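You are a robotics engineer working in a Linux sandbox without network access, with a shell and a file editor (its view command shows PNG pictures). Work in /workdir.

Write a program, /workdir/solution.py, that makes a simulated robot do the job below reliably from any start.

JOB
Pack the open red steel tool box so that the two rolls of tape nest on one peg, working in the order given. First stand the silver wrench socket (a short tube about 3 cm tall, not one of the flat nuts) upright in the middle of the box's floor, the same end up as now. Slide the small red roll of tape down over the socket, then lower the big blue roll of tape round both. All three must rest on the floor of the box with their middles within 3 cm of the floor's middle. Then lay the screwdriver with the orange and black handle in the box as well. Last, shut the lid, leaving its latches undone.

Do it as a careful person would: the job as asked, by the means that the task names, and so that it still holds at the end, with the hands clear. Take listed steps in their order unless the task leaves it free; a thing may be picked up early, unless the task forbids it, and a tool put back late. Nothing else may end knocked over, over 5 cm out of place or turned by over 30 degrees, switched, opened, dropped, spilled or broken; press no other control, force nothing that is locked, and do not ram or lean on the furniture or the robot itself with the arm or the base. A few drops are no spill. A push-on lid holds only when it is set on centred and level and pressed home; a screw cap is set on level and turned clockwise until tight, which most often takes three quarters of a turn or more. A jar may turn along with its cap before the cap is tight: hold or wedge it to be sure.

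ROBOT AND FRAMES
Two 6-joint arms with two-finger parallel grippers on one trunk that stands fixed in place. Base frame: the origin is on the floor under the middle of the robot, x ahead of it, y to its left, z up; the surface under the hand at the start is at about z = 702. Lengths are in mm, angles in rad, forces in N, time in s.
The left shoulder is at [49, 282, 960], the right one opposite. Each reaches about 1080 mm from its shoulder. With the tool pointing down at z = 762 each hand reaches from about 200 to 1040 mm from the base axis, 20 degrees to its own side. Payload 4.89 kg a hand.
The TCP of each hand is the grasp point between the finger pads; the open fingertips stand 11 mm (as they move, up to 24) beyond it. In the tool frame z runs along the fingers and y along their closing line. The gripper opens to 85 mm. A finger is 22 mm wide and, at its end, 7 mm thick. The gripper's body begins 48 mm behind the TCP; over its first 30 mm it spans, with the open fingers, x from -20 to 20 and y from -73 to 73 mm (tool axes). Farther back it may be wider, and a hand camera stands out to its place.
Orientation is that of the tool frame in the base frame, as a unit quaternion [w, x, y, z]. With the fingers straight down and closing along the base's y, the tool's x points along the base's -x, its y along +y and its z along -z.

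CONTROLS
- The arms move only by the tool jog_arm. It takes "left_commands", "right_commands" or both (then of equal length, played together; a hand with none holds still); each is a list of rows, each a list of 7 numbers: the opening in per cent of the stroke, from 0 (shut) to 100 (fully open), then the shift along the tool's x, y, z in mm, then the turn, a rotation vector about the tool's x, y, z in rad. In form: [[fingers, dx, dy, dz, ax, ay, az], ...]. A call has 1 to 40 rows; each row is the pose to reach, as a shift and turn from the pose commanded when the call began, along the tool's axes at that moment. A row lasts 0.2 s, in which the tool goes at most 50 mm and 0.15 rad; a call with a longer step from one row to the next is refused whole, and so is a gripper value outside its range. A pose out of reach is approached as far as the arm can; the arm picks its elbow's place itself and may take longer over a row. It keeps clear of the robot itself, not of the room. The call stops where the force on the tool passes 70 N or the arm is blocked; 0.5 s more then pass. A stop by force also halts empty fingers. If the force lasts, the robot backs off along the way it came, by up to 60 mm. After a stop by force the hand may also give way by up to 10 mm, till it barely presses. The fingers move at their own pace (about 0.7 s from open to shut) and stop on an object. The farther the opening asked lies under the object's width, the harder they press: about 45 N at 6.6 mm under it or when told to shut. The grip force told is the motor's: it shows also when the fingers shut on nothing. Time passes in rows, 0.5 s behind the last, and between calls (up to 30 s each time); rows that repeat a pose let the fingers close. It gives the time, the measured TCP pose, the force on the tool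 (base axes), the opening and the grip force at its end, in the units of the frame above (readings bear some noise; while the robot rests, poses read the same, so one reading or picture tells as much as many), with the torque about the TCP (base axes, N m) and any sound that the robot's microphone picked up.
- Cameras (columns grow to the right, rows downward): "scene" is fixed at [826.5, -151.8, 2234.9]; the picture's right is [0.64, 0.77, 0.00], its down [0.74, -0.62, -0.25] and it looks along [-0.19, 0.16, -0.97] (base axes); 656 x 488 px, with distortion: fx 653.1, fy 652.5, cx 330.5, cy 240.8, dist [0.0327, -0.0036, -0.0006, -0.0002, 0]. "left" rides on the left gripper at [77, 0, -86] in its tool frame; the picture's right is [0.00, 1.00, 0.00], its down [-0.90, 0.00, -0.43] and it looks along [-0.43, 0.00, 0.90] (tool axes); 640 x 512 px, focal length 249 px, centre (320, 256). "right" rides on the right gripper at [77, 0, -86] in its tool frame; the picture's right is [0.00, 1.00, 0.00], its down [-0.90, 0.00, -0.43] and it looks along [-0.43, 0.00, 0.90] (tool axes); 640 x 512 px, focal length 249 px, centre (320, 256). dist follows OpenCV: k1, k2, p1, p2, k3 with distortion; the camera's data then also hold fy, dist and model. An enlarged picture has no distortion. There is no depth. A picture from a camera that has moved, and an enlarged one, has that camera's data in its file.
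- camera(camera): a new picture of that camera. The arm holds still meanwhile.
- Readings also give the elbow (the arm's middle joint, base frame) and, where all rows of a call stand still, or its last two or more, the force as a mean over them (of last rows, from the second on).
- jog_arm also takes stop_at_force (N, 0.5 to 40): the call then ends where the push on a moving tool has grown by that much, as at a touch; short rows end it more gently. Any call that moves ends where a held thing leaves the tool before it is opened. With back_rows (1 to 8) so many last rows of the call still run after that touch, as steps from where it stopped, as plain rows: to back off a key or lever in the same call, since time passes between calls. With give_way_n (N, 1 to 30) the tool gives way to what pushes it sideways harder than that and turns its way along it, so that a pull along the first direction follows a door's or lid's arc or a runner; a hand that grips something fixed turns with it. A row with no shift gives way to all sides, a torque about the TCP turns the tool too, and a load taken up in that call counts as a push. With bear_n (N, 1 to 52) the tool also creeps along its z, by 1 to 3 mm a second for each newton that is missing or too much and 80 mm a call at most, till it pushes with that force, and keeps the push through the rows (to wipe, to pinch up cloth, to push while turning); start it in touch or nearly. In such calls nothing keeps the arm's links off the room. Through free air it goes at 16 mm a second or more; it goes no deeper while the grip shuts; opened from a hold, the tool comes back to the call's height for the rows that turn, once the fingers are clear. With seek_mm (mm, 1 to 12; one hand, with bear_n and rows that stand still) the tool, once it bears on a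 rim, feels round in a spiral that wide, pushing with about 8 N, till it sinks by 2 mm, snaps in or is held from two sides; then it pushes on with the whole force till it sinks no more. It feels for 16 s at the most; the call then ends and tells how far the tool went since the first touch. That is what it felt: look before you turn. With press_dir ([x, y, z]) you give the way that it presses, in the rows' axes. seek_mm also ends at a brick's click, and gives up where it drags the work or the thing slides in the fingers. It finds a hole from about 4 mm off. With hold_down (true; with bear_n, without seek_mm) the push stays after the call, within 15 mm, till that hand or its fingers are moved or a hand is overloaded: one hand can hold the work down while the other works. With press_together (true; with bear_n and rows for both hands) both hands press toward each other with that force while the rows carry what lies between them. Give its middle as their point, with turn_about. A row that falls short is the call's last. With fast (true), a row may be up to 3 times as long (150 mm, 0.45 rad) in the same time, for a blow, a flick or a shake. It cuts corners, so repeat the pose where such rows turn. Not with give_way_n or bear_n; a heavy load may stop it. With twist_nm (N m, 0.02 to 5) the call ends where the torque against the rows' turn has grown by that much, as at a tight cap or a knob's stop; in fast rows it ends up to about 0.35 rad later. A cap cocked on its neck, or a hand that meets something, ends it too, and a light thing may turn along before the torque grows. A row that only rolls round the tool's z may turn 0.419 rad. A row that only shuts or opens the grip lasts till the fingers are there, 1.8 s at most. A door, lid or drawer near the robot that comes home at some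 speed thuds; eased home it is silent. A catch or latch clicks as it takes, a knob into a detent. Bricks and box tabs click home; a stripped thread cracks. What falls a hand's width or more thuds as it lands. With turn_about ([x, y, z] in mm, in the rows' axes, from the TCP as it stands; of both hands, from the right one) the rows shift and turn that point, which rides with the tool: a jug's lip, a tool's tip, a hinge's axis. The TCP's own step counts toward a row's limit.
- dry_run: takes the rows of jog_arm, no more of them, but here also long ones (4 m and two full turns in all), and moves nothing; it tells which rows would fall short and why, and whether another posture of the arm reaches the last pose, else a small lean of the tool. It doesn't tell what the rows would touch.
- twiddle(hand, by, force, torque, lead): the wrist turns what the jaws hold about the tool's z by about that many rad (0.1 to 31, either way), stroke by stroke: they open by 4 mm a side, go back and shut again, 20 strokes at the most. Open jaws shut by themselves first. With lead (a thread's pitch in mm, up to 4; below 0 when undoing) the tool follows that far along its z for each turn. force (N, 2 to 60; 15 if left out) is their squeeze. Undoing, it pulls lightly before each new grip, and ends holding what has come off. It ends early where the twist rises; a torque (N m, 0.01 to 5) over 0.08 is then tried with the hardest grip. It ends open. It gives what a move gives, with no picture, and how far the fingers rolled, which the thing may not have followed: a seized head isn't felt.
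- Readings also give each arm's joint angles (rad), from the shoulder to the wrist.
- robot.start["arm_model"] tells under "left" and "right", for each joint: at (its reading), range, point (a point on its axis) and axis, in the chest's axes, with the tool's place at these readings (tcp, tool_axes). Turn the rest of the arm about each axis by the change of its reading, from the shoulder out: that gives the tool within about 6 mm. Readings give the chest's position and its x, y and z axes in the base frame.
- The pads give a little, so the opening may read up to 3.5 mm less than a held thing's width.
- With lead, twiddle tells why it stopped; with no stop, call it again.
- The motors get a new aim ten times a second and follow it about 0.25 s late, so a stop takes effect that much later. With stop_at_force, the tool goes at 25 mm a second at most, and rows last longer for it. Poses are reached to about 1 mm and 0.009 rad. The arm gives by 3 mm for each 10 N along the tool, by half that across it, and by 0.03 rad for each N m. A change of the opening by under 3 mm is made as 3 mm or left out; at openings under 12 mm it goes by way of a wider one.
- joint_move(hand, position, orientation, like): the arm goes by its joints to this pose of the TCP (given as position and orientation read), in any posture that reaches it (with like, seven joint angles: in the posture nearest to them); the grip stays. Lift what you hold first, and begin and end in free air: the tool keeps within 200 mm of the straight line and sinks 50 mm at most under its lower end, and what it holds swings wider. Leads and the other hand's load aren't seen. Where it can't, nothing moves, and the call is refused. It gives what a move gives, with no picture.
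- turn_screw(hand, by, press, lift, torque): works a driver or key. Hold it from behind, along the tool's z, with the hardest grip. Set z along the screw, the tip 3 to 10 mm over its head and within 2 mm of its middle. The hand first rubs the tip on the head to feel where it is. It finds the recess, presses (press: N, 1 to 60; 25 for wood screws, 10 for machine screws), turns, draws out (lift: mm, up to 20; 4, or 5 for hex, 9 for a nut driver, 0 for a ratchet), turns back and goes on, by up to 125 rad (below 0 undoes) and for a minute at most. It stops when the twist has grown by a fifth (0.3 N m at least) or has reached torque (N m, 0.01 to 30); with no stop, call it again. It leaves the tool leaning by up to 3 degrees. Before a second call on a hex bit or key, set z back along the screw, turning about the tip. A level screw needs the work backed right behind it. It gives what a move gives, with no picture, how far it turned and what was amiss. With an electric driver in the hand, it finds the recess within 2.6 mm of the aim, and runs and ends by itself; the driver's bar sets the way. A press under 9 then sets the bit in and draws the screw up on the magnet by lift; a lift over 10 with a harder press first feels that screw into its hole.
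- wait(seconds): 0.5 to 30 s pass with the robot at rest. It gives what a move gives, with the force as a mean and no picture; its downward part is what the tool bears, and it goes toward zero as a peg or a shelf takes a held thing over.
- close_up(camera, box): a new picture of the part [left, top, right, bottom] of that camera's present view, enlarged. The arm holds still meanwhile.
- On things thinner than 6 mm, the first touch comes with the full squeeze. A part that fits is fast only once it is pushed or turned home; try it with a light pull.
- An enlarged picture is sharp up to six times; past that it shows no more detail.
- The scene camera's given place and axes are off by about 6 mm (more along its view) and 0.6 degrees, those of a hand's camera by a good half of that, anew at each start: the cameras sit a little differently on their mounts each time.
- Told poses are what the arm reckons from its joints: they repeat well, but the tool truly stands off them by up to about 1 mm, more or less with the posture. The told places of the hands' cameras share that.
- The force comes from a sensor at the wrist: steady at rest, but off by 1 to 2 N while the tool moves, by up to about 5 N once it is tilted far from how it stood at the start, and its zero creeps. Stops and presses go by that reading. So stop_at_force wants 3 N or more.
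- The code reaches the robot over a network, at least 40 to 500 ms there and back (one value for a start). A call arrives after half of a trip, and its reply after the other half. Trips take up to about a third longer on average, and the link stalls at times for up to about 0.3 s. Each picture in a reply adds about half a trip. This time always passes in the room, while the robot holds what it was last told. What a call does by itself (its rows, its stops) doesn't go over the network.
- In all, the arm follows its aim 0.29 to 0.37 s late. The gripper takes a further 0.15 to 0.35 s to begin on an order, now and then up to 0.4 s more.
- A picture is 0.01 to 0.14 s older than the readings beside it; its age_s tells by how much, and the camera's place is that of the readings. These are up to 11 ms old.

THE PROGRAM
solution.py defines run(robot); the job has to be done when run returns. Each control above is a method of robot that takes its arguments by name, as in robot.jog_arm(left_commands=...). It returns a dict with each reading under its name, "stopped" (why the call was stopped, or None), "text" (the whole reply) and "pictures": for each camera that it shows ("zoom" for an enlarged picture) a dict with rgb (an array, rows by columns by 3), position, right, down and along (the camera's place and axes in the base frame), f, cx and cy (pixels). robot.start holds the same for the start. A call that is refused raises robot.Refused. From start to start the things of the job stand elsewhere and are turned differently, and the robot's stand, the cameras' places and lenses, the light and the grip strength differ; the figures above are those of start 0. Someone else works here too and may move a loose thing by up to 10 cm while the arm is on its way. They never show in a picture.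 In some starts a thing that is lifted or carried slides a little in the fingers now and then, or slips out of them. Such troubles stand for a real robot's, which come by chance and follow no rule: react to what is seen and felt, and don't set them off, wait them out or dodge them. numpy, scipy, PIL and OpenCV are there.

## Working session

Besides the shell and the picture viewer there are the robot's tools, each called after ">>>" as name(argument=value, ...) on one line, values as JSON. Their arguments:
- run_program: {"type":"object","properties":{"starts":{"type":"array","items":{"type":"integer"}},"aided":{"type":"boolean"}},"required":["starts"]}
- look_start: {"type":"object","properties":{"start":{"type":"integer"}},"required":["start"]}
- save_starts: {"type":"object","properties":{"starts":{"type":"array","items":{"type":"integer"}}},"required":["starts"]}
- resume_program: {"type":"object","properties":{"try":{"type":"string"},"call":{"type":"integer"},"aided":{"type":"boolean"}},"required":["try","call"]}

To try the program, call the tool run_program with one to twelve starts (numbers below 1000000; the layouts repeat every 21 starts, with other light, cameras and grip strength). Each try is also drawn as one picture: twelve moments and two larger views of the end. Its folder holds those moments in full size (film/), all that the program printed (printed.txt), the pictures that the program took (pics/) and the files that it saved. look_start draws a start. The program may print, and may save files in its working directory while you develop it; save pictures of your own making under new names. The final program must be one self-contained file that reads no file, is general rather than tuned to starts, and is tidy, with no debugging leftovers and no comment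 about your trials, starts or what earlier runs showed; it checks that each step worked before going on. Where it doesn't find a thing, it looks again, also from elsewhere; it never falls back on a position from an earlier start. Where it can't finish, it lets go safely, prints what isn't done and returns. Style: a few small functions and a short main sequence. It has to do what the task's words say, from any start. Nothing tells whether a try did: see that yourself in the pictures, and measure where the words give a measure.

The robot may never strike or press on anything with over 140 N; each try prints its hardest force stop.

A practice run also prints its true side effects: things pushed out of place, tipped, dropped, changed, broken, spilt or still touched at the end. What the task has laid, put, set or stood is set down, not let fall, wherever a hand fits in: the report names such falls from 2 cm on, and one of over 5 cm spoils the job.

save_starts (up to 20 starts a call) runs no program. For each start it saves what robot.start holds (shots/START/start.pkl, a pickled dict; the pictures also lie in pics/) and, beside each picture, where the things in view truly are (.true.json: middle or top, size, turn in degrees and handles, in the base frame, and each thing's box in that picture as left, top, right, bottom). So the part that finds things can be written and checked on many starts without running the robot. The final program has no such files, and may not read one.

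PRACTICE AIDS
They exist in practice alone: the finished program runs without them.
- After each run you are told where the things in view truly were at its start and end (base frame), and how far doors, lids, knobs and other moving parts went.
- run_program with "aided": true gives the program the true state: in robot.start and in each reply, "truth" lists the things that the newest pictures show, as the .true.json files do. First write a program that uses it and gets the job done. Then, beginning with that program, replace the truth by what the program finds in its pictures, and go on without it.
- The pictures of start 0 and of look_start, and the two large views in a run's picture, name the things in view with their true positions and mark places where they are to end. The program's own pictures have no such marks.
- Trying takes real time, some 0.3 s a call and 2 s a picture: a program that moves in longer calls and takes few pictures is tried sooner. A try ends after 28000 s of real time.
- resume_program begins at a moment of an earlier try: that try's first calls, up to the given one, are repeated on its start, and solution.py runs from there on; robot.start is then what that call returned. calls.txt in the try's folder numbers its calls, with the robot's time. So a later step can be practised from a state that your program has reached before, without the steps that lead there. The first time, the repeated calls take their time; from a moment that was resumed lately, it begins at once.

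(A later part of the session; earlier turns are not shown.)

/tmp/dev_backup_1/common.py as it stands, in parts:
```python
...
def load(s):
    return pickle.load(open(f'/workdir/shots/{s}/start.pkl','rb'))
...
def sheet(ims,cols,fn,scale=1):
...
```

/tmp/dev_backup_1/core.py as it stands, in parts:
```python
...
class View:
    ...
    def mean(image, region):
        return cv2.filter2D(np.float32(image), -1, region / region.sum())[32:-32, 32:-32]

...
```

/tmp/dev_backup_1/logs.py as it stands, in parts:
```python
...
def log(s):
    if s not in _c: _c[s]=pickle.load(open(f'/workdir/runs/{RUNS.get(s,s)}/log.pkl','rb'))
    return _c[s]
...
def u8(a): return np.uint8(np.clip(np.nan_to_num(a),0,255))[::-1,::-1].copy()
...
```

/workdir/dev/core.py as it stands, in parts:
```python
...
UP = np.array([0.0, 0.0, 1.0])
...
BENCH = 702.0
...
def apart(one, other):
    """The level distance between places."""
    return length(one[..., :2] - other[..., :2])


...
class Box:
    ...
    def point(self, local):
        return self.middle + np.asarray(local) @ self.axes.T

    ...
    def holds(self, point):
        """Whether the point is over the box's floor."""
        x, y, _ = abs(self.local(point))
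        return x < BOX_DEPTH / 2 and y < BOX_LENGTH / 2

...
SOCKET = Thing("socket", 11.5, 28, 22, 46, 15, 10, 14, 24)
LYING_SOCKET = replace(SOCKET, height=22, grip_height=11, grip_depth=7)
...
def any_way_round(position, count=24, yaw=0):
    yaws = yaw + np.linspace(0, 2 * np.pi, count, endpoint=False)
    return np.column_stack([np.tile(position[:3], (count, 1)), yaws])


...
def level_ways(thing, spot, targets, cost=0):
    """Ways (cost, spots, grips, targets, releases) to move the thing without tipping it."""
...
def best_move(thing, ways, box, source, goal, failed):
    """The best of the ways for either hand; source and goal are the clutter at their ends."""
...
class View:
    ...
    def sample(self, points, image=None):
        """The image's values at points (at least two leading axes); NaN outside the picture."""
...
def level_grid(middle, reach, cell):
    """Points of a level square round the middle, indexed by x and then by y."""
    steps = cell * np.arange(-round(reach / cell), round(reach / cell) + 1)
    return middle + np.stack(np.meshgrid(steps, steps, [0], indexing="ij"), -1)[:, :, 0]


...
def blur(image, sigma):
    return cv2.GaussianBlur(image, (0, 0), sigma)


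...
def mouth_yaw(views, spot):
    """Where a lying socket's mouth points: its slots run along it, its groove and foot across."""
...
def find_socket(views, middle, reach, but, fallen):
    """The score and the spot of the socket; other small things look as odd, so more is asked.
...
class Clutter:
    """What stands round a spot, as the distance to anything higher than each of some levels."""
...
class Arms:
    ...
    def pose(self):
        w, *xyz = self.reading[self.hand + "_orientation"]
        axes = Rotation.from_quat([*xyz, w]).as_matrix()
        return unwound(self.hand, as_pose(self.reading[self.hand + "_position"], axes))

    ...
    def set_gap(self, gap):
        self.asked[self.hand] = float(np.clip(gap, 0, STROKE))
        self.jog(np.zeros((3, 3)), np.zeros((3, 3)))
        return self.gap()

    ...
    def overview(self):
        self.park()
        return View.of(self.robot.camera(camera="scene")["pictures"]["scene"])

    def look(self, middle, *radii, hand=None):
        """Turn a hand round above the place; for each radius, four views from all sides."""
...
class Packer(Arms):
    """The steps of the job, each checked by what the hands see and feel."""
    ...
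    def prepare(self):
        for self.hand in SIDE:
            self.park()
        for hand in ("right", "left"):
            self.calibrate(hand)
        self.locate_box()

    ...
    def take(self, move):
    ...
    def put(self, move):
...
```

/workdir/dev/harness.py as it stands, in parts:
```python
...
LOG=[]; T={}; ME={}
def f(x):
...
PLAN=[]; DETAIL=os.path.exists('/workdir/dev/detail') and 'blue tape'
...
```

```bash
cd /workdir/dev; cat common.py logs.py | head -70; ls ../runs/026_start14/pics | wc -l; ls -la ../runs/026_start14/log.pkl
```

```text
import json,pickle,numpy as np,cv2,glob,os
def load(s):
    return pickle.load(open(f'/workdir/shots/{s}/start.pkl','rb'))
def truth(s):
    T={}
    for c in ['scene','left','right']:
        for t in json.load(open(f'/workdir/shots/{s}/pics/000_{c}.true.json'))['things']:
            T.setdefault(t['name'],t)
    return T
def sheet(ims,cols,fn,scale=1):
    h=max(i.shape[0] for i in ims); w=max(i.shape[1] for i in ims)
    rows=(len(ims)+cols-1)//cols
    S=np.zeros((rows*h,cols*w,3),np.uint8)
    for k,i in enumerate(ims):
        if i.ndim==2: i=np.dstack([i]*3)
        S[k//cols*h:k//cols*h+i.shape[0],k%cols*w:k%cols*w+i.shape[1]]=i
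    if scale!=1: S=cv2.resize(S,None,fx=scale,fy=scale,interpolation=cv2.INTER_AREA if scale<1 else cv2.INTER_CUBIC)
    cv2.imwrite(fn,S[...,::-1])
from base import *
def ortho(P,c,z,size,res,ex=(0,-1,0),ey=(-1,0,0)):
    w,h=int(size[0]/res),int(size[1]/res)
    u,v=np.meshgrid((np.arange(w)-w/2)*res,(np.arange(h)-h/2)*res)
    X=np.array([c[0],c[1],z])+u[...,None]*np.array(ex)+v[...,None]*np.array(ey)
    m=proj(P,X).astype(np.float32)
    return cv2.remap(P['rgb'],m[...,0],m[...,1],cv2.INTER_CUBIC)
def grid(im,res,step=20):
    im=im.copy(); h,w=im.shape[:2]
    for k in range(-30,31):
        x=int(w/2+k*step/res); y=int(h/2+k*step/res)
        cv2.line(im,(x,0),(x,12),(255,255,0)); cv2.line(im,(0,y),(12,y),(255,255,0))
        if k%2==0: cv2.putText(im,str(k*step),(x-10,25),0,.4,(255,255,0)); cv2.putText(im,str(k*step),(14,y+4),0,.4,(255,255,0))
    return im
import pickle,glob,numpy as np
RUNS={0:'009_start0',**{s:f'010_start{s}' for s in (2,5,6,8,10,13,14,16)}}
_c={}
def log(s):
    if s not in _c: _c[s]=pickle.load(open(f'/workdir/runs/{RUNS.get(s,s)}/log.pkl','rb'))
    return _c[s]
def tags(s,tag,hand=None): return [e for e in log(s) if e['tag']==tag and hand in (None,e['hand'])]
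def views(s,tag,group=None):
    import core
    M=pickle.load(open('/workdir/dev/mounts.pkl','rb')); E=tags(s,tag)
    if group is not None: E=E[4*group:4*group+4] if group>=0 else E[-4:]
    return [core.View.of(e['P']).corrected(M[s,e['hand']]) if 'dist' not in e['P'] else core.View.of(e['P']) for e in E],E
def u8(a): return np.uint8(np.clip(np.nan_to_num(a),0,255))[::-1,::-1].copy()
def tc(e,name): return np.r_[e['truth'][name]['centre'][:2],702.]
1954
-rw-r--r-- 1 agent agent 233218400 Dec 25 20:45 ../runs/026_start14/log.pkl
```

```bash
cd /workdir/dev; cat > t_14.py <<'EOF'
from core import *
import logs,common
L=logs.log('026_start14')
looks=[e for e in L if e['tag']=='look']
c=np.array([507.,-97,702])
ims=[]
for e in looks[:16]:
    print(e['time'],e['args'][0],e['args'][1:])
e=[e for e in looks if abs(e['time']-191)<1][0]
V=e['result'][0]
import pickle; pickle.dump([e for e in looks[5:12]],open('/tmp/l14.pkl','wb'))
g=level_grid(c+11*UP,80,0.4)
common.sheet([logs.u8(v.sample(g)) for v in V]+[cv2.resize(v.rgb,(401,401)) for v in V],4,'a.png')
EOF
python t_14.py
```

```text
20.6 [480. -80. 702.] (260,)
49.2 [480. -80. 702.] (260,)
78.7 [698.29095587 192.72850355 702.        ] (600,)
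94.7 [ 400. -110.  702.] (250,)
115.2 [ 219.  -198.5  702. ] (190,)
161.6 [688.63290624 189.18831947 702.        ] (600, 190)
176.7 [521.8  54.7 702. ] (250,)
191.2 [ 400. -110.  702.] (250,)
205.0 [322.  -66.5 702. ] (190,)
218.7 [323.5 -33.5 702. ] (190,)
232.3 [323.5 -33.5 702. ] (190,)
247.7 [720.  70. 702.] (250,)
261.6 [765.5 -15.5 702. ] (190,)
275.6 [ 6.555e+02 -5.000e-01  7.020e+02] (190,)
289.2 [ 6.53e+02 -5.00e-01  7.02e+02] (190,)
310.1 [ 400. -470.  702.] (250,)
```

View /workdir/dev/a.png

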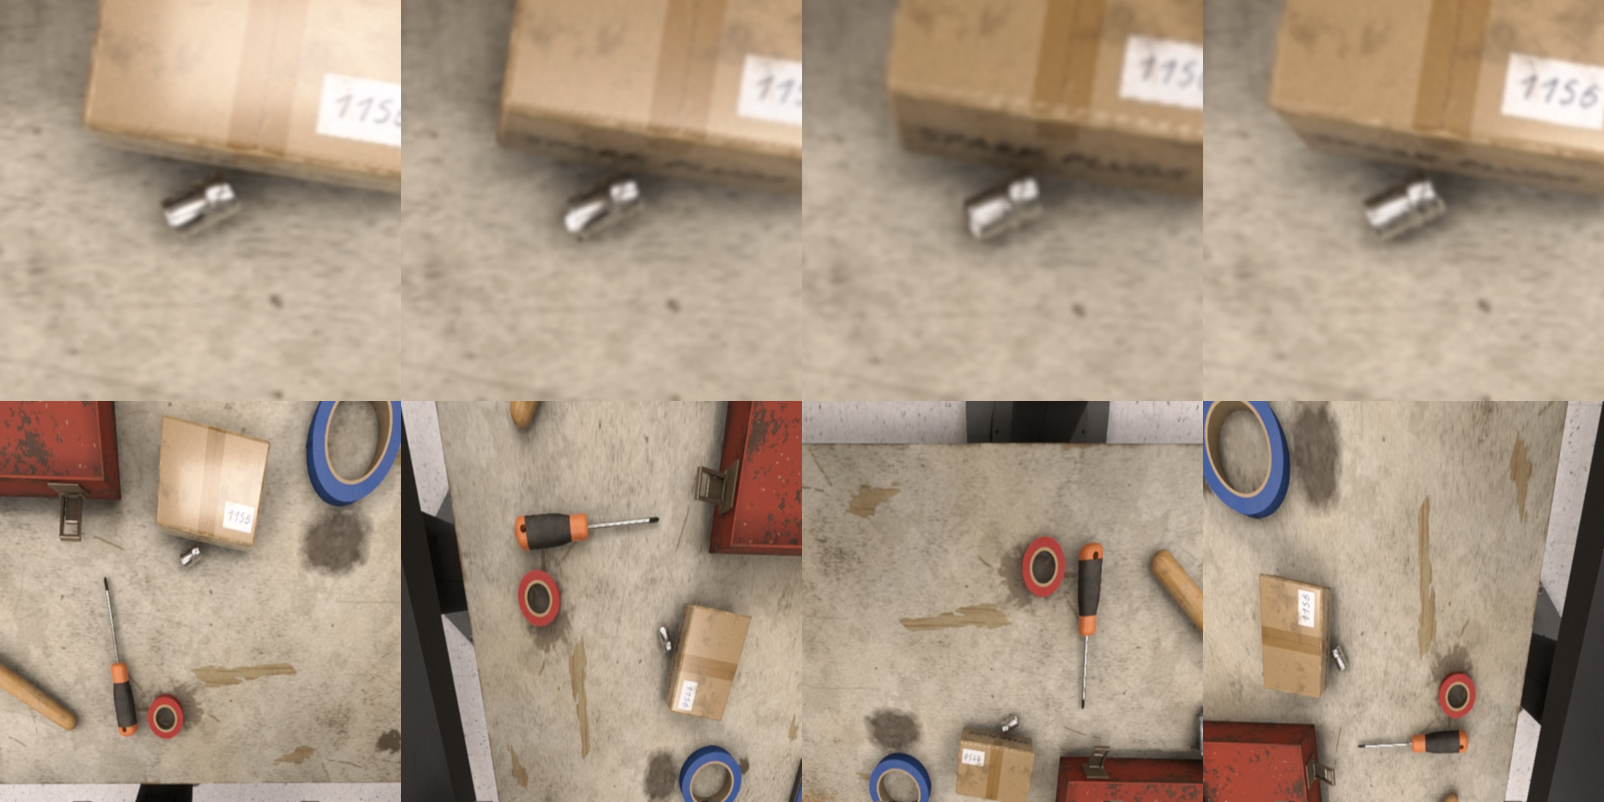

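```bash
cd /workdir/dev; rm -f chaos.json; rm -f ../runs/026_start14/log.pkl sock_cands.pkl stances.pkl; du -sh ../runs; df -h /workdir | tail -1
cat > exp2.py <<'EOF'
"""drop the socket on its way, record scene and hand views of where it ends; truth-guided"""
import harness,core,pickle,random
from core import *
from harness import T,f,ME
def main(robot):
    p=Packer(robot); p.prepare(); D=[]
    def true_spot():
        p.overview(); t=T['socket']; return np.r_[t['centre'][:2],705 if p.box.holds(np.array(t['centre'])) else 702,np.radians(t['yaw'])]
    spot=true_spot(); views,=p.look(spot[:3],190); home=Clutter(views,spot,SOCKET); p.homes[SOCKET]=home; p.handled.add(SOCKET)
    for k in range(7):
        before=p.overview(); t=T['socket']; lying=45<t['tilt']<135; clutter=Clutter(views,spot,SOCKET)
        goal=home.spot if p.box.holds(spot) else p.box.point([0,0,3])
        try:
            move=best_move(SOCKET,level_ways(LYING_SOCKET if lying else SOCKET,spot,any_way_round(goal)),p.box,clutter,home,p.failed)
            p.doubted.append(spot); p.take(move)
            ME['thing']='socket'; ME['loaded']=0; harness.PLAN[:]=[('socket',2)]
            p.put(move)
        except Mishap: pass
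        except Trouble as e:
            print('TROUBLE',e); p.load=None; p.set_gap(46); p.failed.append((move.hand,move.grip))
            if len(p.failed)>1: break
        p.set_gap(46); at=p.pose(); after=p.overview(); spot=true_spot()
        if T['socket']['centre'][2]<600: print('OFF BENCH'); break
        views,=p.look(spot[:3],190); t=T['socket']; spot[:2]=t['centre'][:2]
        if 45<t['tilt']<135: spot[3]=mouth_yaw(views,spot)
        print('SAMPLE',k,f(at[:3]),t['centre'],t['tilt'],t['yaw'],f(spot[3]),f(find_socket(views,spot[:3],240,[],True)))
        D.append(dict(before=before,after=after,views=views,truth=dict(t),box=p.box,at=at)); pickle.dump(D,open('drops.pkl','wb'))
    harness.LOG.clear()
EOF
cat > /workdir/solution.py <<'EOF'
import sys; sys.path.insert(0,'/workdir/dev')
import harness,exp2
def run(robot): harness.run(robot,exp2.main)
EOF
```

```text
11G	../runs
/dev/vda        252G   13G   69G  16% /
```

>>> run_program(starts=[14,3,8,10,16,19], aided=true)

```text
start 14: the program ran to its end; ended at 274 s after 123 calls; force stops 0; side effects: socket tipped; plug lot is still touched; socket was dropped, not set down; socket was let fall 15 cm into its place; picture: runs/027_start14/film.png
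truly, at the start (base frame, mm): socket middle [222.0, -198.0, 716.0], turned 6.0 degrees; red tool box top [689.0, 189.0, 705.0], turned -91.0 degrees; insulating tape middle [307.0, -49.0, 711.0], turned -11.0 degrees; masking tape middle [612.0, -310.0, 714.0], turned -177.0 degrees; cross screwdriver middle [384.0, 26.0, 717.0], turned 5.0 degrees; tool box lid middle [855.0, 186.0, 896.0], turned to 100.0 degrees (shut 0.0, open 100.0); crimper anvil middle [524.0, 276.0, 819.0], slid to -0.0 (shut 0.0, open 11.0); left tool box latch middle [549.0, 332.0, 754.0], turned to 55.3 degrees (shut 0.0, open 60.0)
truly, at the end (base frame, mm): socket middle [506.0, -121.0, 712.0], turned -16.0 degrees; red tool box top [689.0, 189.0, 705.0], turned -91.0 degrees; insulating tape middle [307.0, -49.0, 711.0], turned -11.0 degrees; masking tape middle [612.0, -310.0, 714.0], turned -177.0 degrees; cross screwdriver middle [384.0, 26.0, 717.0], turned 5.0 degrees; tool box lid middle [855.0, 186.0, 896.0], turned to 100.0 degrees (shut 0.0, open 100.0); spark plugs carton middle [565.0, -125.0, 729.0], turned -99.0 degrees; right tool box latch middle [542.0, 53.0, 752.0], turned to 60.0 degrees (shut 0.0, open 60.0); rubber stamp middle [820.0, -190.0, 741.0], turned -80.0 degrees; fuel bottle cap middle [600.0, -700.0, 886.0], turned -90.0 degrees; red tool box middle [689.0, 189.0, 740.0], turned -91.0 degrees; crimper jaws middle [488.0, 272.0, 728.0], turned to -0.0 degrees (shut 0.0, open 6.0); crimper anvil middle [524.0, 276.0, 819.0], slid to -0.0 (shut 0.0, open 11.0); ink pad middle [860.0, -330.0, 710.0], turned -90.0 degrees; rubber mallet middle [394.0, 247.0, 732.0], turned -127.0 degrees
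truly, parts that move: tool box lid turns from 0 (shut) to 100 (open) degrees: 100 at the start, 100 to 100 on the way, 100 at the end; crimper anvil slides from 0 (shut) to 11 (open) mm: -0 at the start, -0 to -0 on the way, -0 at the end; left tool box latch turns from 0 (shut) to 60 (open) degrees: 55.3 at the start, 55.3 to 55.4 on the way, 55.4 at the end; right tool box latch turns from 0 (shut) to 60 (open) degrees: 60 at the start, 60 to 60 on the way, 60 at the end; crimper jaws turns from 0 (shut) to 6 (open) degrees: -0 at the start, -0 to -0 on the way, -0 at the end; white hub carton right flap turns from -90 (shut) to 176 (open) degrees: 175 at the start, 175 to 175 on the way, 175 at the end

start 3: the program ran to its end; ended at 287 s after 124 calls; force stops 0; side effects: socket tipped; screwdriver is still touched; socket was dropped, not set down; socket was let fall 15 cm into its place; picture: runs/027_start3/film.png
truly, at the start (base frame, mm): socket middle [491.0, -108.0, 716.0], turned -109.0 degrees; red tool box top [789.0, 190.0, 705.0], turned -91.0 degrees; insulating tape middle [516.0, -372.0, 711.0], turned 16.0 degrees; masking tape middle [345.0, -187.0, 714.0], turned -128.0 degrees; cross screwdriver middle [484.0, 15.0, 717.0], turned 160.0 degrees; tool box lid middle [955.0, 186.0, 896.0], turned to 100.0 degrees (shut 0.0, open 100.0); crimper anvil middle [624.0, 276.0, 819.0], slid to -0.0 (shut 0.0, open 11.0); left tool box latch middle [649.0, 333.0, 754.0], turned to 55.3 degrees (shut 0.0, open 60.0); rubber mallet middle [494.0, 247.0, 732.0], turned -127.0 degrees; crimper jaws middle [588.0, 272.0, 728.0], turned to -0.0 degrees (shut 0.0, open 6.0); spark plugs carton middle [665.0, -125.0, 729.0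], turned -99.0 degrees; corner bead crimper middle [604.0, 416.0, 746.0], turned -84.0 degrees
truly, at the end (base frame, mm): socket middle [559.0, -39.0, 712.0], turned 155.0 degrees; red tool box top [789.0, 190.0, 705.0], turned -91.0 degrees; insulating tape middle [516.0, -372.0, 711.0], turned 16.0 degrees; masking tape middle [345.0, -187.0, 714.0], turned -128.0 degrees; cross screwdriver middle [485.0, 12.0, 720.0], turned 169.0 degrees; tool box lid middle [955.0, 186.0, 896.0], turned to 100.0 degrees (shut 0.0, open 100.0); right tool box latch middle [642.0, 53.0, 752.0], turned to 60.0 degrees (shut 0.0, open 60.0); spark plugs carton middle [665.0, -125.0, 729.0], turned -99.0 degrees; crimper jaws middle [588.0, 272.0, 728.0], turned to -0.0 degrees (shut 0.0, open 6.0); red tool box middle [789.0, 190.0, 740.0], turned -91.0 degrees; crimper anvil middle [624.0, 276.0, 819.0], slid to -0.0 (shut 0.0, open 11.0); rubber mallet middle [494.0, 247.0, 732.0], turned -127.0 degrees; left tool box latch middle [649.0, 333.0, 754.0], turned to 55.4 degrees (shut 0.0, open 60.0); rubber stamp middle [920.0, -190.0, 741.0], turned -80.0 degrees; fuel bottle cap middle [700.0, -700.0, 886.0], turned -90.0 degrees; corner bead crimper middle [604.0, 416.0, 746.0], turned -84.0 degrees
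truly, parts that move: tool box lid turns from 0 (shut) to 100 (open) degrees: 100 at the start, 100 to 100 on the way, 100 at the end; crimper anvil slides from 0 (shut) to 11 (open) mm: -0 at the start, -0 to -0 on the way, -0 at the end; left tool box latch turns from 0 (shut) to 60 (open) degrees: 55.3 at the start, 55.3 to 55.4 on the way, 55.4 at the end; crimper jaws turns from 0 (shut) to 6 (open) degrees: -0 at the start, -0 to -0 on the way, -0 at the end; right tool box latch turns from 0 (shut) to 60 (open) degrees: 60 at the start, 60 to 60 on the way, 60 at the end; white hub carton right flap turns from -90 (shut) to 176 (open) degrees: 175 at the start, 175 to 175 on the way, 175 at the end; blue brake pad box lid turns from 0 (shut) to 150 (open) degrees: -0 at the start, -0 to -0 on the way, -0 at the end

start 8: the program ran to its end; ended at 207 s after 91 calls; force stops 0; side effects: socket tipped; socket was dropped, not set down; socket was let fall 13 cm into its place; picture: runs/027_start8/film.png
truly, at the start (base frame, mm): socket middle [262.0, -255.0, 716.0], turned 19.0 degrees; red tool box top [739.0, 189.0, 705.0], turned -91.0 degrees; insulating tape middle [346.0, -95.0, 711.0], turned 165.0 degrees; masking tape middle [451.0, -433.0, 714.0], turned -107.0 degrees; cross screwdriver middle [334.0, 25.0, 717.0], turned 6.0 degrees; tool box lid middle [905.0, 186.0, 896.0], turned to 100.0 degrees (shut 0.0, open 100.0); crimper anvil middle [574.0, 276.0, 819.0], slid to -0.0 (shut 0.0, open 11.0); rubber mallet middle [444.0, 247.0, 732.0], turned -127.0 degrees; left tool box latch middle [599.0, 332.0, 754.0], turned to 55.3 degrees (shut 0.0, open 60.0); crimper jaws middle [538.0, 272.0, 728.0], turned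 to -0.0 degrees (shut 0.0, open 6.0); right tool box latch middle [592.0, 53.0, 752.0], turned to 60.0 degrees (shut 0.0, open 60.0); corner bead crimper middle [554.0, 416.0, 746.0], turned -84.0 degrees; red tool box middle [739.0, 189.0, 740.0], turned -91.0 degrees
truly, at the end (base frame, mm): socket middle [642.0, 262.0, 715.0], turned 46.0 degrees; red tool box top [739.0, 189.0, 705.0], turned -91.0 degrees; insulating tape middle [346.0, -95.0, 711.0], turned 165.0 degrees; masking tape middle [451.0, -433.0, 714.0], turned -107.0 degrees; cross screwdriver middle [334.0, 25.0, 717.0], turned 6.0 degrees; tool box lid middle [905.0, 186.0, 896.0], turned to 100.0 degrees (shut 0.0, open 100.0); fuel bottle cap middle [650.0, -700.0, 886.0], turned -90.0 degrees
truly, parts that move: tool box lid turns from 0 (shut) to 100 (open) degrees: 100 at the start, 100 to 100 on the way, 100 at the end; crimper anvil slides from 0 (shut) to 11 (open) mm: -0 at the start, -0 to -0 on the way, -0 at the end; left tool box latch turns from 0 (shut) to 60 (open) degrees: 55.3 at the start, 55.3 to 55.3 on the way, 55.3 at the end; crimper jaws turns from 0 (shut) to 6 (open) degrees: -0 at the start, -0 to -0 on the way, -0 at the end; right tool box latch turns from 0 (shut) to 60 (open) degrees: 60 at the start, 60 to 60 on the way, 60 at the end; white hub carton right flap turns from -90 (shut) to 176 (open) degrees: 175 at the start, 175 to 175 on the way, 175 at the end; blue brake pad box lid turns from 0 (shut) to 150 (open) degrees: -0 at the start, -0 to -0 on the way, -0 at the end

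start 10: the program ran to its end; ended at 228 s after 98 calls; force stops 0; side effects: socket tipped; socket was dropped, not set down; socket was let fall 15 cm into its place; picture: runs/027_start10/film.png
truly, at the start (base frame, mm): socket middle [499.0, 64.0, 716.0], turned -104.0 degrees; red tool box top [724.0, 228.0, 705.0], turned 89.0 degrees; insulating tape middle [323.0, 6.0, 711.0], turned 26.0 degrees; masking tape middle [483.0, -244.0, 714.0], turned -40.0 degrees; cross screwdriver middle [340.0, 80.0, 717.0], turned 0.0 degrees; tool box lid middle [558.0, 233.0, 896.0], turned to 100.0 degrees (shut 0.0, open 100.0); crimper anvil middle [518.0, 344.0, 819.0], slid to -0.0 (shut 0.0, open 11.0); rubber mallet middle [394.0, 303.0, 732.0], turned -126.0 degrees; crimper jaws middle [483.0, 339.0, 728.0], turned to -0.0 degrees (shut 0.0, open 6.0); corner bead crimper middle [495.0, 484.0, 746.0], turned -82.0 degrees; spark plugs carton middle [565.0, -75.0, 729.0], turned -99.0 degrees; blue brake pad box lid middle [583.0, 587.0, 756.0], turned to -0.0 degrees (shut 0.0, open 150.0)
truly, at the end (base frame, mm): socket middle [761.0, 169.0, 715.0], turned -141.0 degrees; red tool box top [724.0, 228.0, 705.0], turned 89.0 degrees; insulating tape middle [323.0, 6.0, 711.0], turned 26.0 degrees; masking tape middle [483.0, -244.0, 714.0], turned -40.0 degrees; cross screwdriver middle [340.0, 80.0, 717.0], turned 0.0 degrees; tool box lid middle [558.0, 233.0, 896.0], turned to 100.0 degrees (shut 0.0, open 100.0); red tool box middle [724.0, 228.0, 740.0], turned 89.0 degrees; left tool box latch middle [864.0, 84.0, 752.0], turned to 60.0 degrees (shut 0.0, open 60.0); spark plugs carton middle [565.0, -75.0, 729.0],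 turned -99.0 degrees; crimper anvil middle [518.0, 344.0, 819.0], slid to -0.0 (shut 0.0, open 11.0); rubber stamp middle [820.0, -140.0, 741.0], turned -80.0 degrees; right tool box latch middle [871.0, 364.0, 752.0], turned to 60.0 degrees (shut 0.0, open 60.0); crimper jaws middle [483.0, 339.0, 728.0], turned to -0.0 degrees (shut 0.0, open 6.0); wrapped lamp shade middle [1035.0, 78.0, 782.0], turned -50.0 degrees; rubber mallet middle [394.0, 303.0, 732.0], turned -126.0 degrees; wrapped lamp shade middle [1035.0, 253.0, 782.0], turned -90.0 degrees
truly, parts that move: tool box lid turns from 0 (shut) to 100 (open) degrees: 100 at the start, 100 to 100 on the way, 100 at the end; crimper anvil slides from 0 (shut) to 11 (open) mm: -0 at the start, -0 to -0 on the way, -0 at the end; crimper jaws turns from 0 (shut) to 6 (open) degrees: -0 at the start, -0 to -0 on the way, -0 at the end; blue brake pad box lid turns from 0 (shut) to 150 (open) degrees: -0 at the start, -0 to -0 on the way, -0 at the end; left tool box latch turns from 0 (shut) to 60 (open) degrees: 60 at the start, 60 to 60 on the way, 60 at the end; right tool box latch turns from 0 (shut) to 60 (open) degrees: 60 at the start, 60 to 60 on the way, 60 at the end; white hub carton right flap turns from -90 (shut) to 176 (open) degrees: 175 at the start, 175 to 175 on the way, 175 at the end

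start 16: the program ran to its end; ended at 476 s after 205 calls; force stops 0; side effects: socket tipped; socket was dropped, not set down; socket was let fall 14 cm into its place; picture: runs/027_start16/film.png
truly, at the start (base frame, mm): socket middle [678.0, -53.0, 716.0], turned 27.0 degrees; red tool box top [671.0, 303.0, 705.0], turned -46.0 degrees; insulating tape middle [750.0, -436.0, 711.0], turned 88.0 degrees; masking tape middle [706.0, -183.0, 714.0], turned -136.0 degrees; cross screwdriver middle [564.0, -61.0, 717.0], turned -133.0 degrees; tool box lid middle [791.0, 417.0, 896.0], turned to 100.0 degrees (shut 0.0, open 100.0); crimper anvil middle [494.0, 247.0, 819.0], slid to -0.0 (shut 0.0, open 11.0); left tool box latch middle [471.0, 305.0, 754.0], turned to 55.3 degrees (shut 0.0, open 60.0); corner bead crimper middle [380.0, 333.0, 746.0], turned -39.0 degrees; rubber mallet middle [423.0, 135.0, 732.0], turned -82.0 degrees; crimper jaws middle [471.0, 219.0, 728.0], turned to -0.0 degrees (shut 0.0, open 6.0); blue brake pad box lid middle [351.0, 474.0, 756.0], turned to -0.0 degrees (shut 0.0, open 150.0); red tool box middle [671.0, 303.0, 740.0], turned -46.0 degrees; right tool box latch middle [664.0, 102.0, 752.0], turned to 60.0 degrees (shut 0.0, open 60.0); blue brake pad box middle [365.0, 491.0, 732.0], turned -39.0 degrees; green brake pad box lid middle [462.0, 593.0, 763.0], turned to -0.0 degrees (shut 0.0, open 150.0)
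truly, at the end (base frame, mm): socket middle [680.0, 189.0, 715.0], turned 48.0 degrees; red tool box top [671.0, 303.0, 705.0], turned -46.0 degrees; insulating tape middle [750.0, -436.0, 711.0], turned 88.0 degrees; masking tape middle [706.0, -183.0, 714.0], turned -136.0 degrees; cross screwdriver middle [564.0, -61.0, 717.0], turned -133.0 degrees; tool box lid middle [791.0, 417.0, 896.0], turned to 100.0 degrees (shut 0.0, open 100.0); crimper anvil middle [494.0, 247.0, 819.0], slid to -0.0 (shut 0.0, open 11.0); right tool box latch middle [664.0, 102.0, 752.0], turned to 60.0 degrees (shut 0.0, open 60.0); red tool box middle [671.0, 303.0, 740.0], turned -46.0 degrees; left tool box latch middle [471.0, 305.0, 754.0], turned to 55.4 degrees (shut 0.0, open 60.0); crimper jaws middle [471.0, 219.0, 728.0], turned to -0.0 degrees (shut 0.0, open 6.0); spark plugs carton middle [806.0, -7.0, 729.0], turned -54.0 degrees; rubber mallet middle [423.0, 135.0, 732.0], turned -82.0 degrees
truly, parts that move: tool box lid turns from 0 (shut) to 100 (open) degrees: 100 at the start, 100 to 100 on the way, 100 at the end; crimper anvil slides from 0 (shut) to 11 (open) mm: -0 at the start, -0 to -0 on the way, -0 at the end; left tool box latch turns from 0 (shut) to 60 (open) degrees: 55.3 at the start, 55.3 to 55.4 on the way, 55.4 at the end; crimper jaws turns from 0 (shut) to 6 (open) degrees: -0 at the start, -0 to -0 on the way, -0 at the end; blue brake pad box lid turns from 0 (shut) to 150 (open) degrees: -0 at the start, -0 to -0 on the way, -0 at the end; right tool box latch turns from 0 (shut) to 60 (open) degrees: 60 at the start, 60 to 60 on the way, 60 at the end; green brake pad box lid turns from 0 (shut) to 150 (open) degrees: -0 at the start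, -0 to -0 on the way, -0 at the end; white hub carton left flap turns from -90 (shut) to 176 (open) degrees: 175.5 at the start, 175.5 to 175.5 on the way, 175.5 at the end

start 19: the program ran to its end; ended at 401 s after 167 calls; force stops 0; side effects: socket tipped; tool box is still touched; socket was dropped, not set down; socket was let fall 14 cm into its place; picture: runs/027_start19/film.png
truly, at the start (base frame, mm): socket middle [513.0, -26.0, 716.0], turned 94.0 degrees; red tool box top [739.0, 189.0, 705.0], turned -91.0 degrees; insulating tape middle [384.0, -265.0, 711.0], turned 140.0 degrees; masking tape middle [607.0, -399.0, 714.0], turned -100.0 degrees; cross screwdriver middle [268.0, 88.0, 717.0], turned -89.0 degrees; tool box lid middle [905.0, 186.0, 896.0], turned to 100.0 degrees (shut 0.0, open 100.0); crimper anvil middle [574.0, 276.0, 819.0], slid to -0.0 (shut 0.0, open 11.0); spark plugs carton middle [615.0, -125.0, 729.0], turned -99.0 degrees; rubber mallet middle [444.0, 247.0, 732.0], turned -127.0 degrees; left tool box latch middle [599.0, 332.0, 754.0], turned to 55.3 degrees (shut 0.0, open 60.0); crimper jaws middle [538.0, 272.0, 728.0], turned to -0.0 degrees (shut 0.0, open 6.0); right tool box latch middle [592.0, 53.0, 752.0], turned to 60.0 degrees (shut 0.0, open 60.0); corner bead crimper middle [554.0, 416.0, 746.0], turned -84.0 degrees
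truly, at the end (base frame, mm): socket middle [846.0, 269.0, 715.0], turned 0.0 degrees; red tool box top [739.0, 189.0, 705.0], turned -91.0 degrees; insulating tape middle [384.0, -265.0, 711.0], turned 140.0 degrees; masking tape middle [607.0, -399.0, 714.0], turned -100.0 degrees; cross screwdriver middle [268.0, 88.0, 717.0], turned -89.0 degrees; tool box lid middle [905.0, 186.0, 896.0], turned to 100.0 degrees (shut 0.0, open 100.0); red tool box middle [739.0, 189.0, 740.0], turned -91.0 degrees; white hub carton right flap middle [1016.0, 423.0, 827.0], turned to 175.0 degrees (shut -90.0, open 176.0); left tool box latch middle [599.0, 332.0, 754.0], turned to 55.5 degrees (shut 0.0, open 60.0); wrapped lamp shade middle [1085.0, 203.0, 782.0], turned -90.0 degrees; crimper anvil middle [574.0, 276.0, 819.0], slid to -0.0 (shut 0.0, open 11.0); green brake pad box lid middle [796.0, 542.0, 763.0], turned to -0.0 degrees (shut 0.0, open 150.0); green brake pad box middle [826.0, 543.0, 737.0], turned -90.0 degrees; corner bead crimper middle [554.0, 416.0, 746.0], turned -84.0 degrees; crimper jaws middle [538.0, 272.0, 728.0], turned to -0.0 degrees (shut 0.0, open 6.0); wheel hub middle [1033.0, 518.0, 780.0], turned -90.0 degrees
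truly, parts that move: tool box lid turns from 0 (shut) to 100 (open) degrees: 100 at the start, 100 to 100 on the way, 100 at the end; crimper anvil slides from 0 (shut) to 11 (open) mm: -0 at the start, -0 to -0 on the way, -0 at the end; left tool box latch turns from 0 (shut) to 60 (open) degrees: 55.3 at the start, 55.3 to 55.5 on the way, 55.5 at the end; crimper jaws turns from 0 (shut) to 6 (open) degrees: -0 at the start, -0 to -0 on the way, -0 at the end; right tool box latch turns from 0 (shut) to 60 (open) degrees: 60 at the start, 60 to 60 on the way, 60 at the end; white hub carton right flap turns from -90 (shut) to 176 (open) degrees: 175 at the start, 175 to 175 on the way, 175 at the end; blue brake pad box lid turns from 0 (shut) to 150 (open) degrees: -0 at the start, -0 to -0 on the way, -0 at the end; green brake pad box lid turns from 0 (shut) to 150 (open) degrees: -0 at the start, -0 to -0 on the way, -0 at the end
```

```bash
cd /workdir/dev; grep -hE "SAMPLE|TROUBLE|OFF|Error" ../runs/027_start*/out.txt | cut -c1-150; cat > t_drop.py <<'EOF'
from core import *
import logs,common,pickle,glob
D=[d for fn in sorted(glob.glob('/workdir/runs/027*/drops.pkl')) for d in pickle.load(open(fn,'rb'))]
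if __name__=='__main__':
  ims=[]
  for d in D:
    c=np.array(d['truth']['centre'],float); g=level_grid(c,50,0.5)
    ims+=[logs.u8(d['views'][k].sample(g)) for k in (0,2)]+[logs.u8(d['after'].sample(g))]
  common.sheet(ims,9,'a.png',0.85); print(len(D))
EOF
python t_drop.py
```

```text
SAMPLE 0 [722.5 221.9 880.7] [687.0, 111.0, 715.0] 90 35.0 5.31 (0.75 [685.5 111.0 705.0 0.00])
TROUBLE the left hand finds no free way
SAMPLE 1 [439.7 680.0 1202.3] [687.0, 111.0, 715.0] 90 35.0 5.31 (0.86 [685.5 111.0 705.0 0.00])
TROUBLE the right hand finds no free way
SAMPLE 0 [656.1 165.3 880.9] [730.0, 123.0, 715.0] 90 26.0 5.10 (0.90 [728.5 122.0 705.0 0.00])
SAMPLE 1 [407.1 -80.0 883.4] [506.0, -121.0, 712.0] 80 -16.0 4.75 (0.17 [567.5 4.5 702.0 0.00])
TROUBLE the socket could not be gripped
SAMPLE 2 [501.2 -121.6 775.5] [506.0, -121.0, 712.0] 80 -16.0 4.75 (0.16 [620.0 -74.5 702.0 0.00])
TROUBLE the socket could not be gripped
SAMPLE 0 [670.3 305.3 880.9] [673.0, 210.0, 719.0] 0 51.0 0.89 (3.76 [673.0 211.0 705.0 0.00])
SAMPLE 1 [676.7 -52.5 882.3] [678.0, -59.0, 716.0] 0 122.0 2.13 (2.36 [678.0 -58.5 702.0 0.00])
SAMPLE 2 [672.5 264.2 881.9] [674.0, 212.0, 719.0] 0 171.0 2.98 (4.27 [674.0 213.5 705.0 0.00])
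SAMPLE 3 [678.0 -52.9 881.8] [677.0, -56.0, 716.0] 0 -97.0 -1.69 (2.55 [676.5 -54.5 702.0 0.00])
SAMPLE 4 [671.0 304.0 882.3] [674.0, 194.0, 719.0] 0 -89.0 -1.55 (5.22 [674.0 195.5 705.0 0.00])
SAMPLE 5 [675.8 -2.0 881.4] [722.0, -18.0, 712.0] 90 159.0 4.40 (0.92 [721.0 -16.5 705.0 0.00])
SAMPLE 6 [680.6 258.6 881.6] [680.0, 189.0, 715.0] 90 48.0 5.59 (0.85 [680.0 190.5 705.0 0.00])
SAMPLE 0 [740.1 188.1 881.5] [666.0, 120.0, 719.0] 0 137.0 2.39 (4.04 [665.0 119.0 705.0 0.00])
SAMPLE 1 [581.1 38.0 881.6] [367.0, 68.0, 712.0] 90 99.0 3.28 (0.86 [367.0 69.5 702.0 0.00])
SAMPLE 2 [656.8 162.7 882.8] [540.0, 148.0, 712.0] 90 127.0 3.84 (0.89 [539.0 147.5 702.0 0.00])
SAMPLE 3 [739.7 188.7 881.4] [846.0, 269.0, 715.0] 90 0.0 1.47 (0.12 [760.5 229.5 708.0 0.00])
TROUBLE the socket could not be gripped
SAMPLE 4 [839.8 269.8 793.5] [846.0, 269.0, 715.0] 90 0.0 1.40 (0.10 [760.5 228.5 708.0 0.00])
TROUBLE the socket could not be gripped
TROUBLE the socket could not be gripped
SAMPLE 0 [491.3 -107.7 730.5] [450.0, -78.0, 716.0] 0 -96.0 -1.68 (3.27 [448.5 -78.0 702.0 0.00])
SAMPLE 1 [786.0 188.8 881.6] [701.0, 123.0, 719.0] 0 -93.0 -1.62 (3.77 [700.5 124.0 705.0 0.00])
SAMPLE 2 [510.5 -85.5 882.5] [559.0, -39.0, 712.0] 80 155.0 0.84 (0.19 [730.5 3.0 705.0 0.00])
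TROUBLE the socket could not be gripped
SAMPLE 0 [743.7 185.7 882.0] [642.0, 262.0, 715.0] 90 46.0 5.45 (0.15 [613.5 180.0 705.0 0.00])
TROUBLE no hand can move the socket as it must
SAMPLE 1 [438.5 679.0 1201.1] [642.0, 262.0, 715.0] 90 46.0 5.45 (0.24 [612.0 88.5 705.0 0.00])
TROUBLE no hand can move the socket as it must
22
```

View /workdir/dev/a.png

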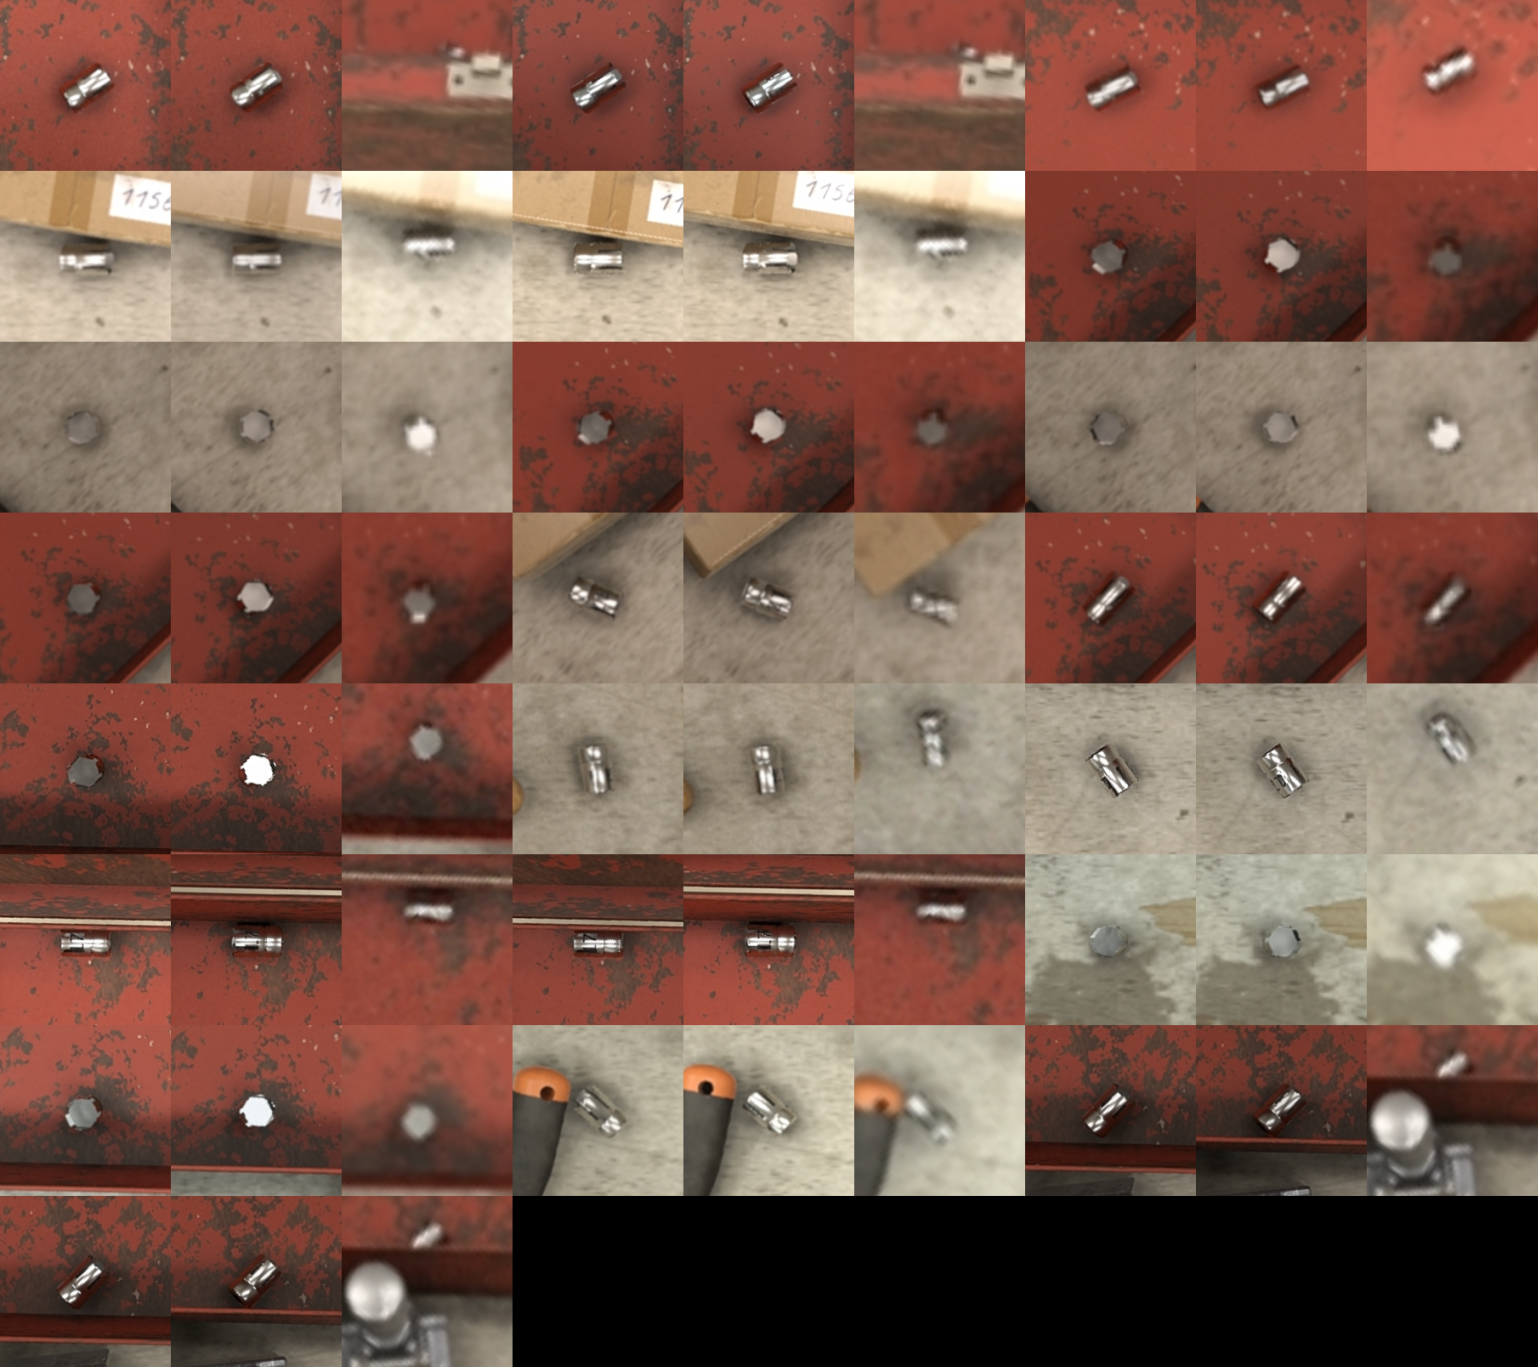

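```bash
cd /workdir/dev; cat > t_glint.py <<'EOF'
from core import *
import logs,common,pickle,glob,sys
from t_drop import D
def glints(views,grid):
    maps=[]
    for v in views:
        rgb=np.nan_to_num(v.sample(grid),nan=100)
        tone=np.log(rgb.mean(-1)+20)
        white=rgb.min(-1)/255
        maps.append(abs(blur(tone,.7)-blur(tone,2.5)))
    return np.sort(maps,0)[:2].mean(0)
def cands(views,middle,reach,n=3):
    grid=level_grid(np.r_[middle[:2],702+16],reach+30,1.0)
    g=glints(views,grid)
    x,y,_=np.moveaxis(level_grid(0,28,1),-1,0); r=np.hypot(x,y); sec=np.floor(np.arctan2(y,x)*4/np.pi)%8
    def m(reg): reg=np.float32(reg); return cv2.filter2D(g,-1,reg/reg.sum())
    disc=m(r<11); ring=np.array([m((r>18)&(r<26)&(sec==k)) for k in range(8)])
    s=(disc-np.sort(ring,0)[-3])*(apart(grid,middle)<reach)
    out=[]
    for _ in range(n):
        at=np.unravel_index(s.argmax(),s.shape); out.append((float(s[at]),grid[at])); s=s*(apart(grid,grid[at])>25)
    return out
if __name__=='__main__':
  ims=[]
  for d in D:
    if not 45<d['truth']['tilt']<135: continue
    c=np.array(d['truth']['centre'],float); C=cands(d['views'],c,190)
    print(c,[f'{s:.3f}@{apart(p,c):.0f}' for s,p in C])
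  F=[]
  for fn in sorted(glob.glob('/workdir/runs/02[346]*/log.pkl'))[:10]:
    for e in pickle.load(open(fn,'rb')):
        if e['tag']=='look' and e['args'][-1] in (190,250):
            V=e['result'][-1]; so=np.array(e['truth']['socket']['centre'],float) if 'socket' in e['truth'] else np.zeros(3)
            for s,p in cands(V,e['args'][0],200,2):
                if apart(p,so)>20: F.append((s,fn[14:25],p,logs.u8(V[0].sample(level_grid(p,40,.5)))))
  F.sort(key=lambda x:-x[0]); seen=[]
  for s,fn,p,im in F:
    if any(fn==a and apart(p,b)<20 for a,b in seen): continue
    seen.append((fn,p)); cv2.putText(im,f'{s:.3f}',(2,14),0,.5,(255,255,0)); ims.append(im)
    if len(ims)==30: break
  common.sheet(ims,10,'a.png',.8)
EOF
time python t_glint.py
```

```text
[687. 111. 715.] ['0.110@4', '0.019@22', '0.017@166']
[687. 111. 715.] ['0.121@4', '0.019@172', '0.017@189']
[730. 123. 715.] ['0.115@4', '0.016@179', '0.015@131']
[ 506. -121.  712.] ['0.095@1', '0.042@150', '0.028@190']
[ 506. -121.  712.] ['0.093@2', '0.047@150', '0.026@182']
[722. -18. 712.] ['0.073@3', '0.042@97', '0.038@138']
[680. 189. 715.] ['0.125@3', '0.028@180', '0.024@189']
[367.  68. 712.] ['0.070@1', '0.054@115', '0.048@129']
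[540. 148. 712.] ['0.100@4', '0.055@113', '0.037@113']
[846. 269. 715.] ['0.107@2', '0.034@180', '0.024@170']
[846. 269. 715.] ['0.108@1', '0.035@181', '0.025@171']
[559. -39. 712.] ['0.064@1', '0.042@43', '0.040@67']
[642. 262. 715.] ['0.103@1', '0.037@48', '0.035@172']
[642. 262. 715.] ['0.108@3', '0.037@49', '0.034@172']
real	0m51.427s
user	0m47.856s
sys	0m4.622s
```

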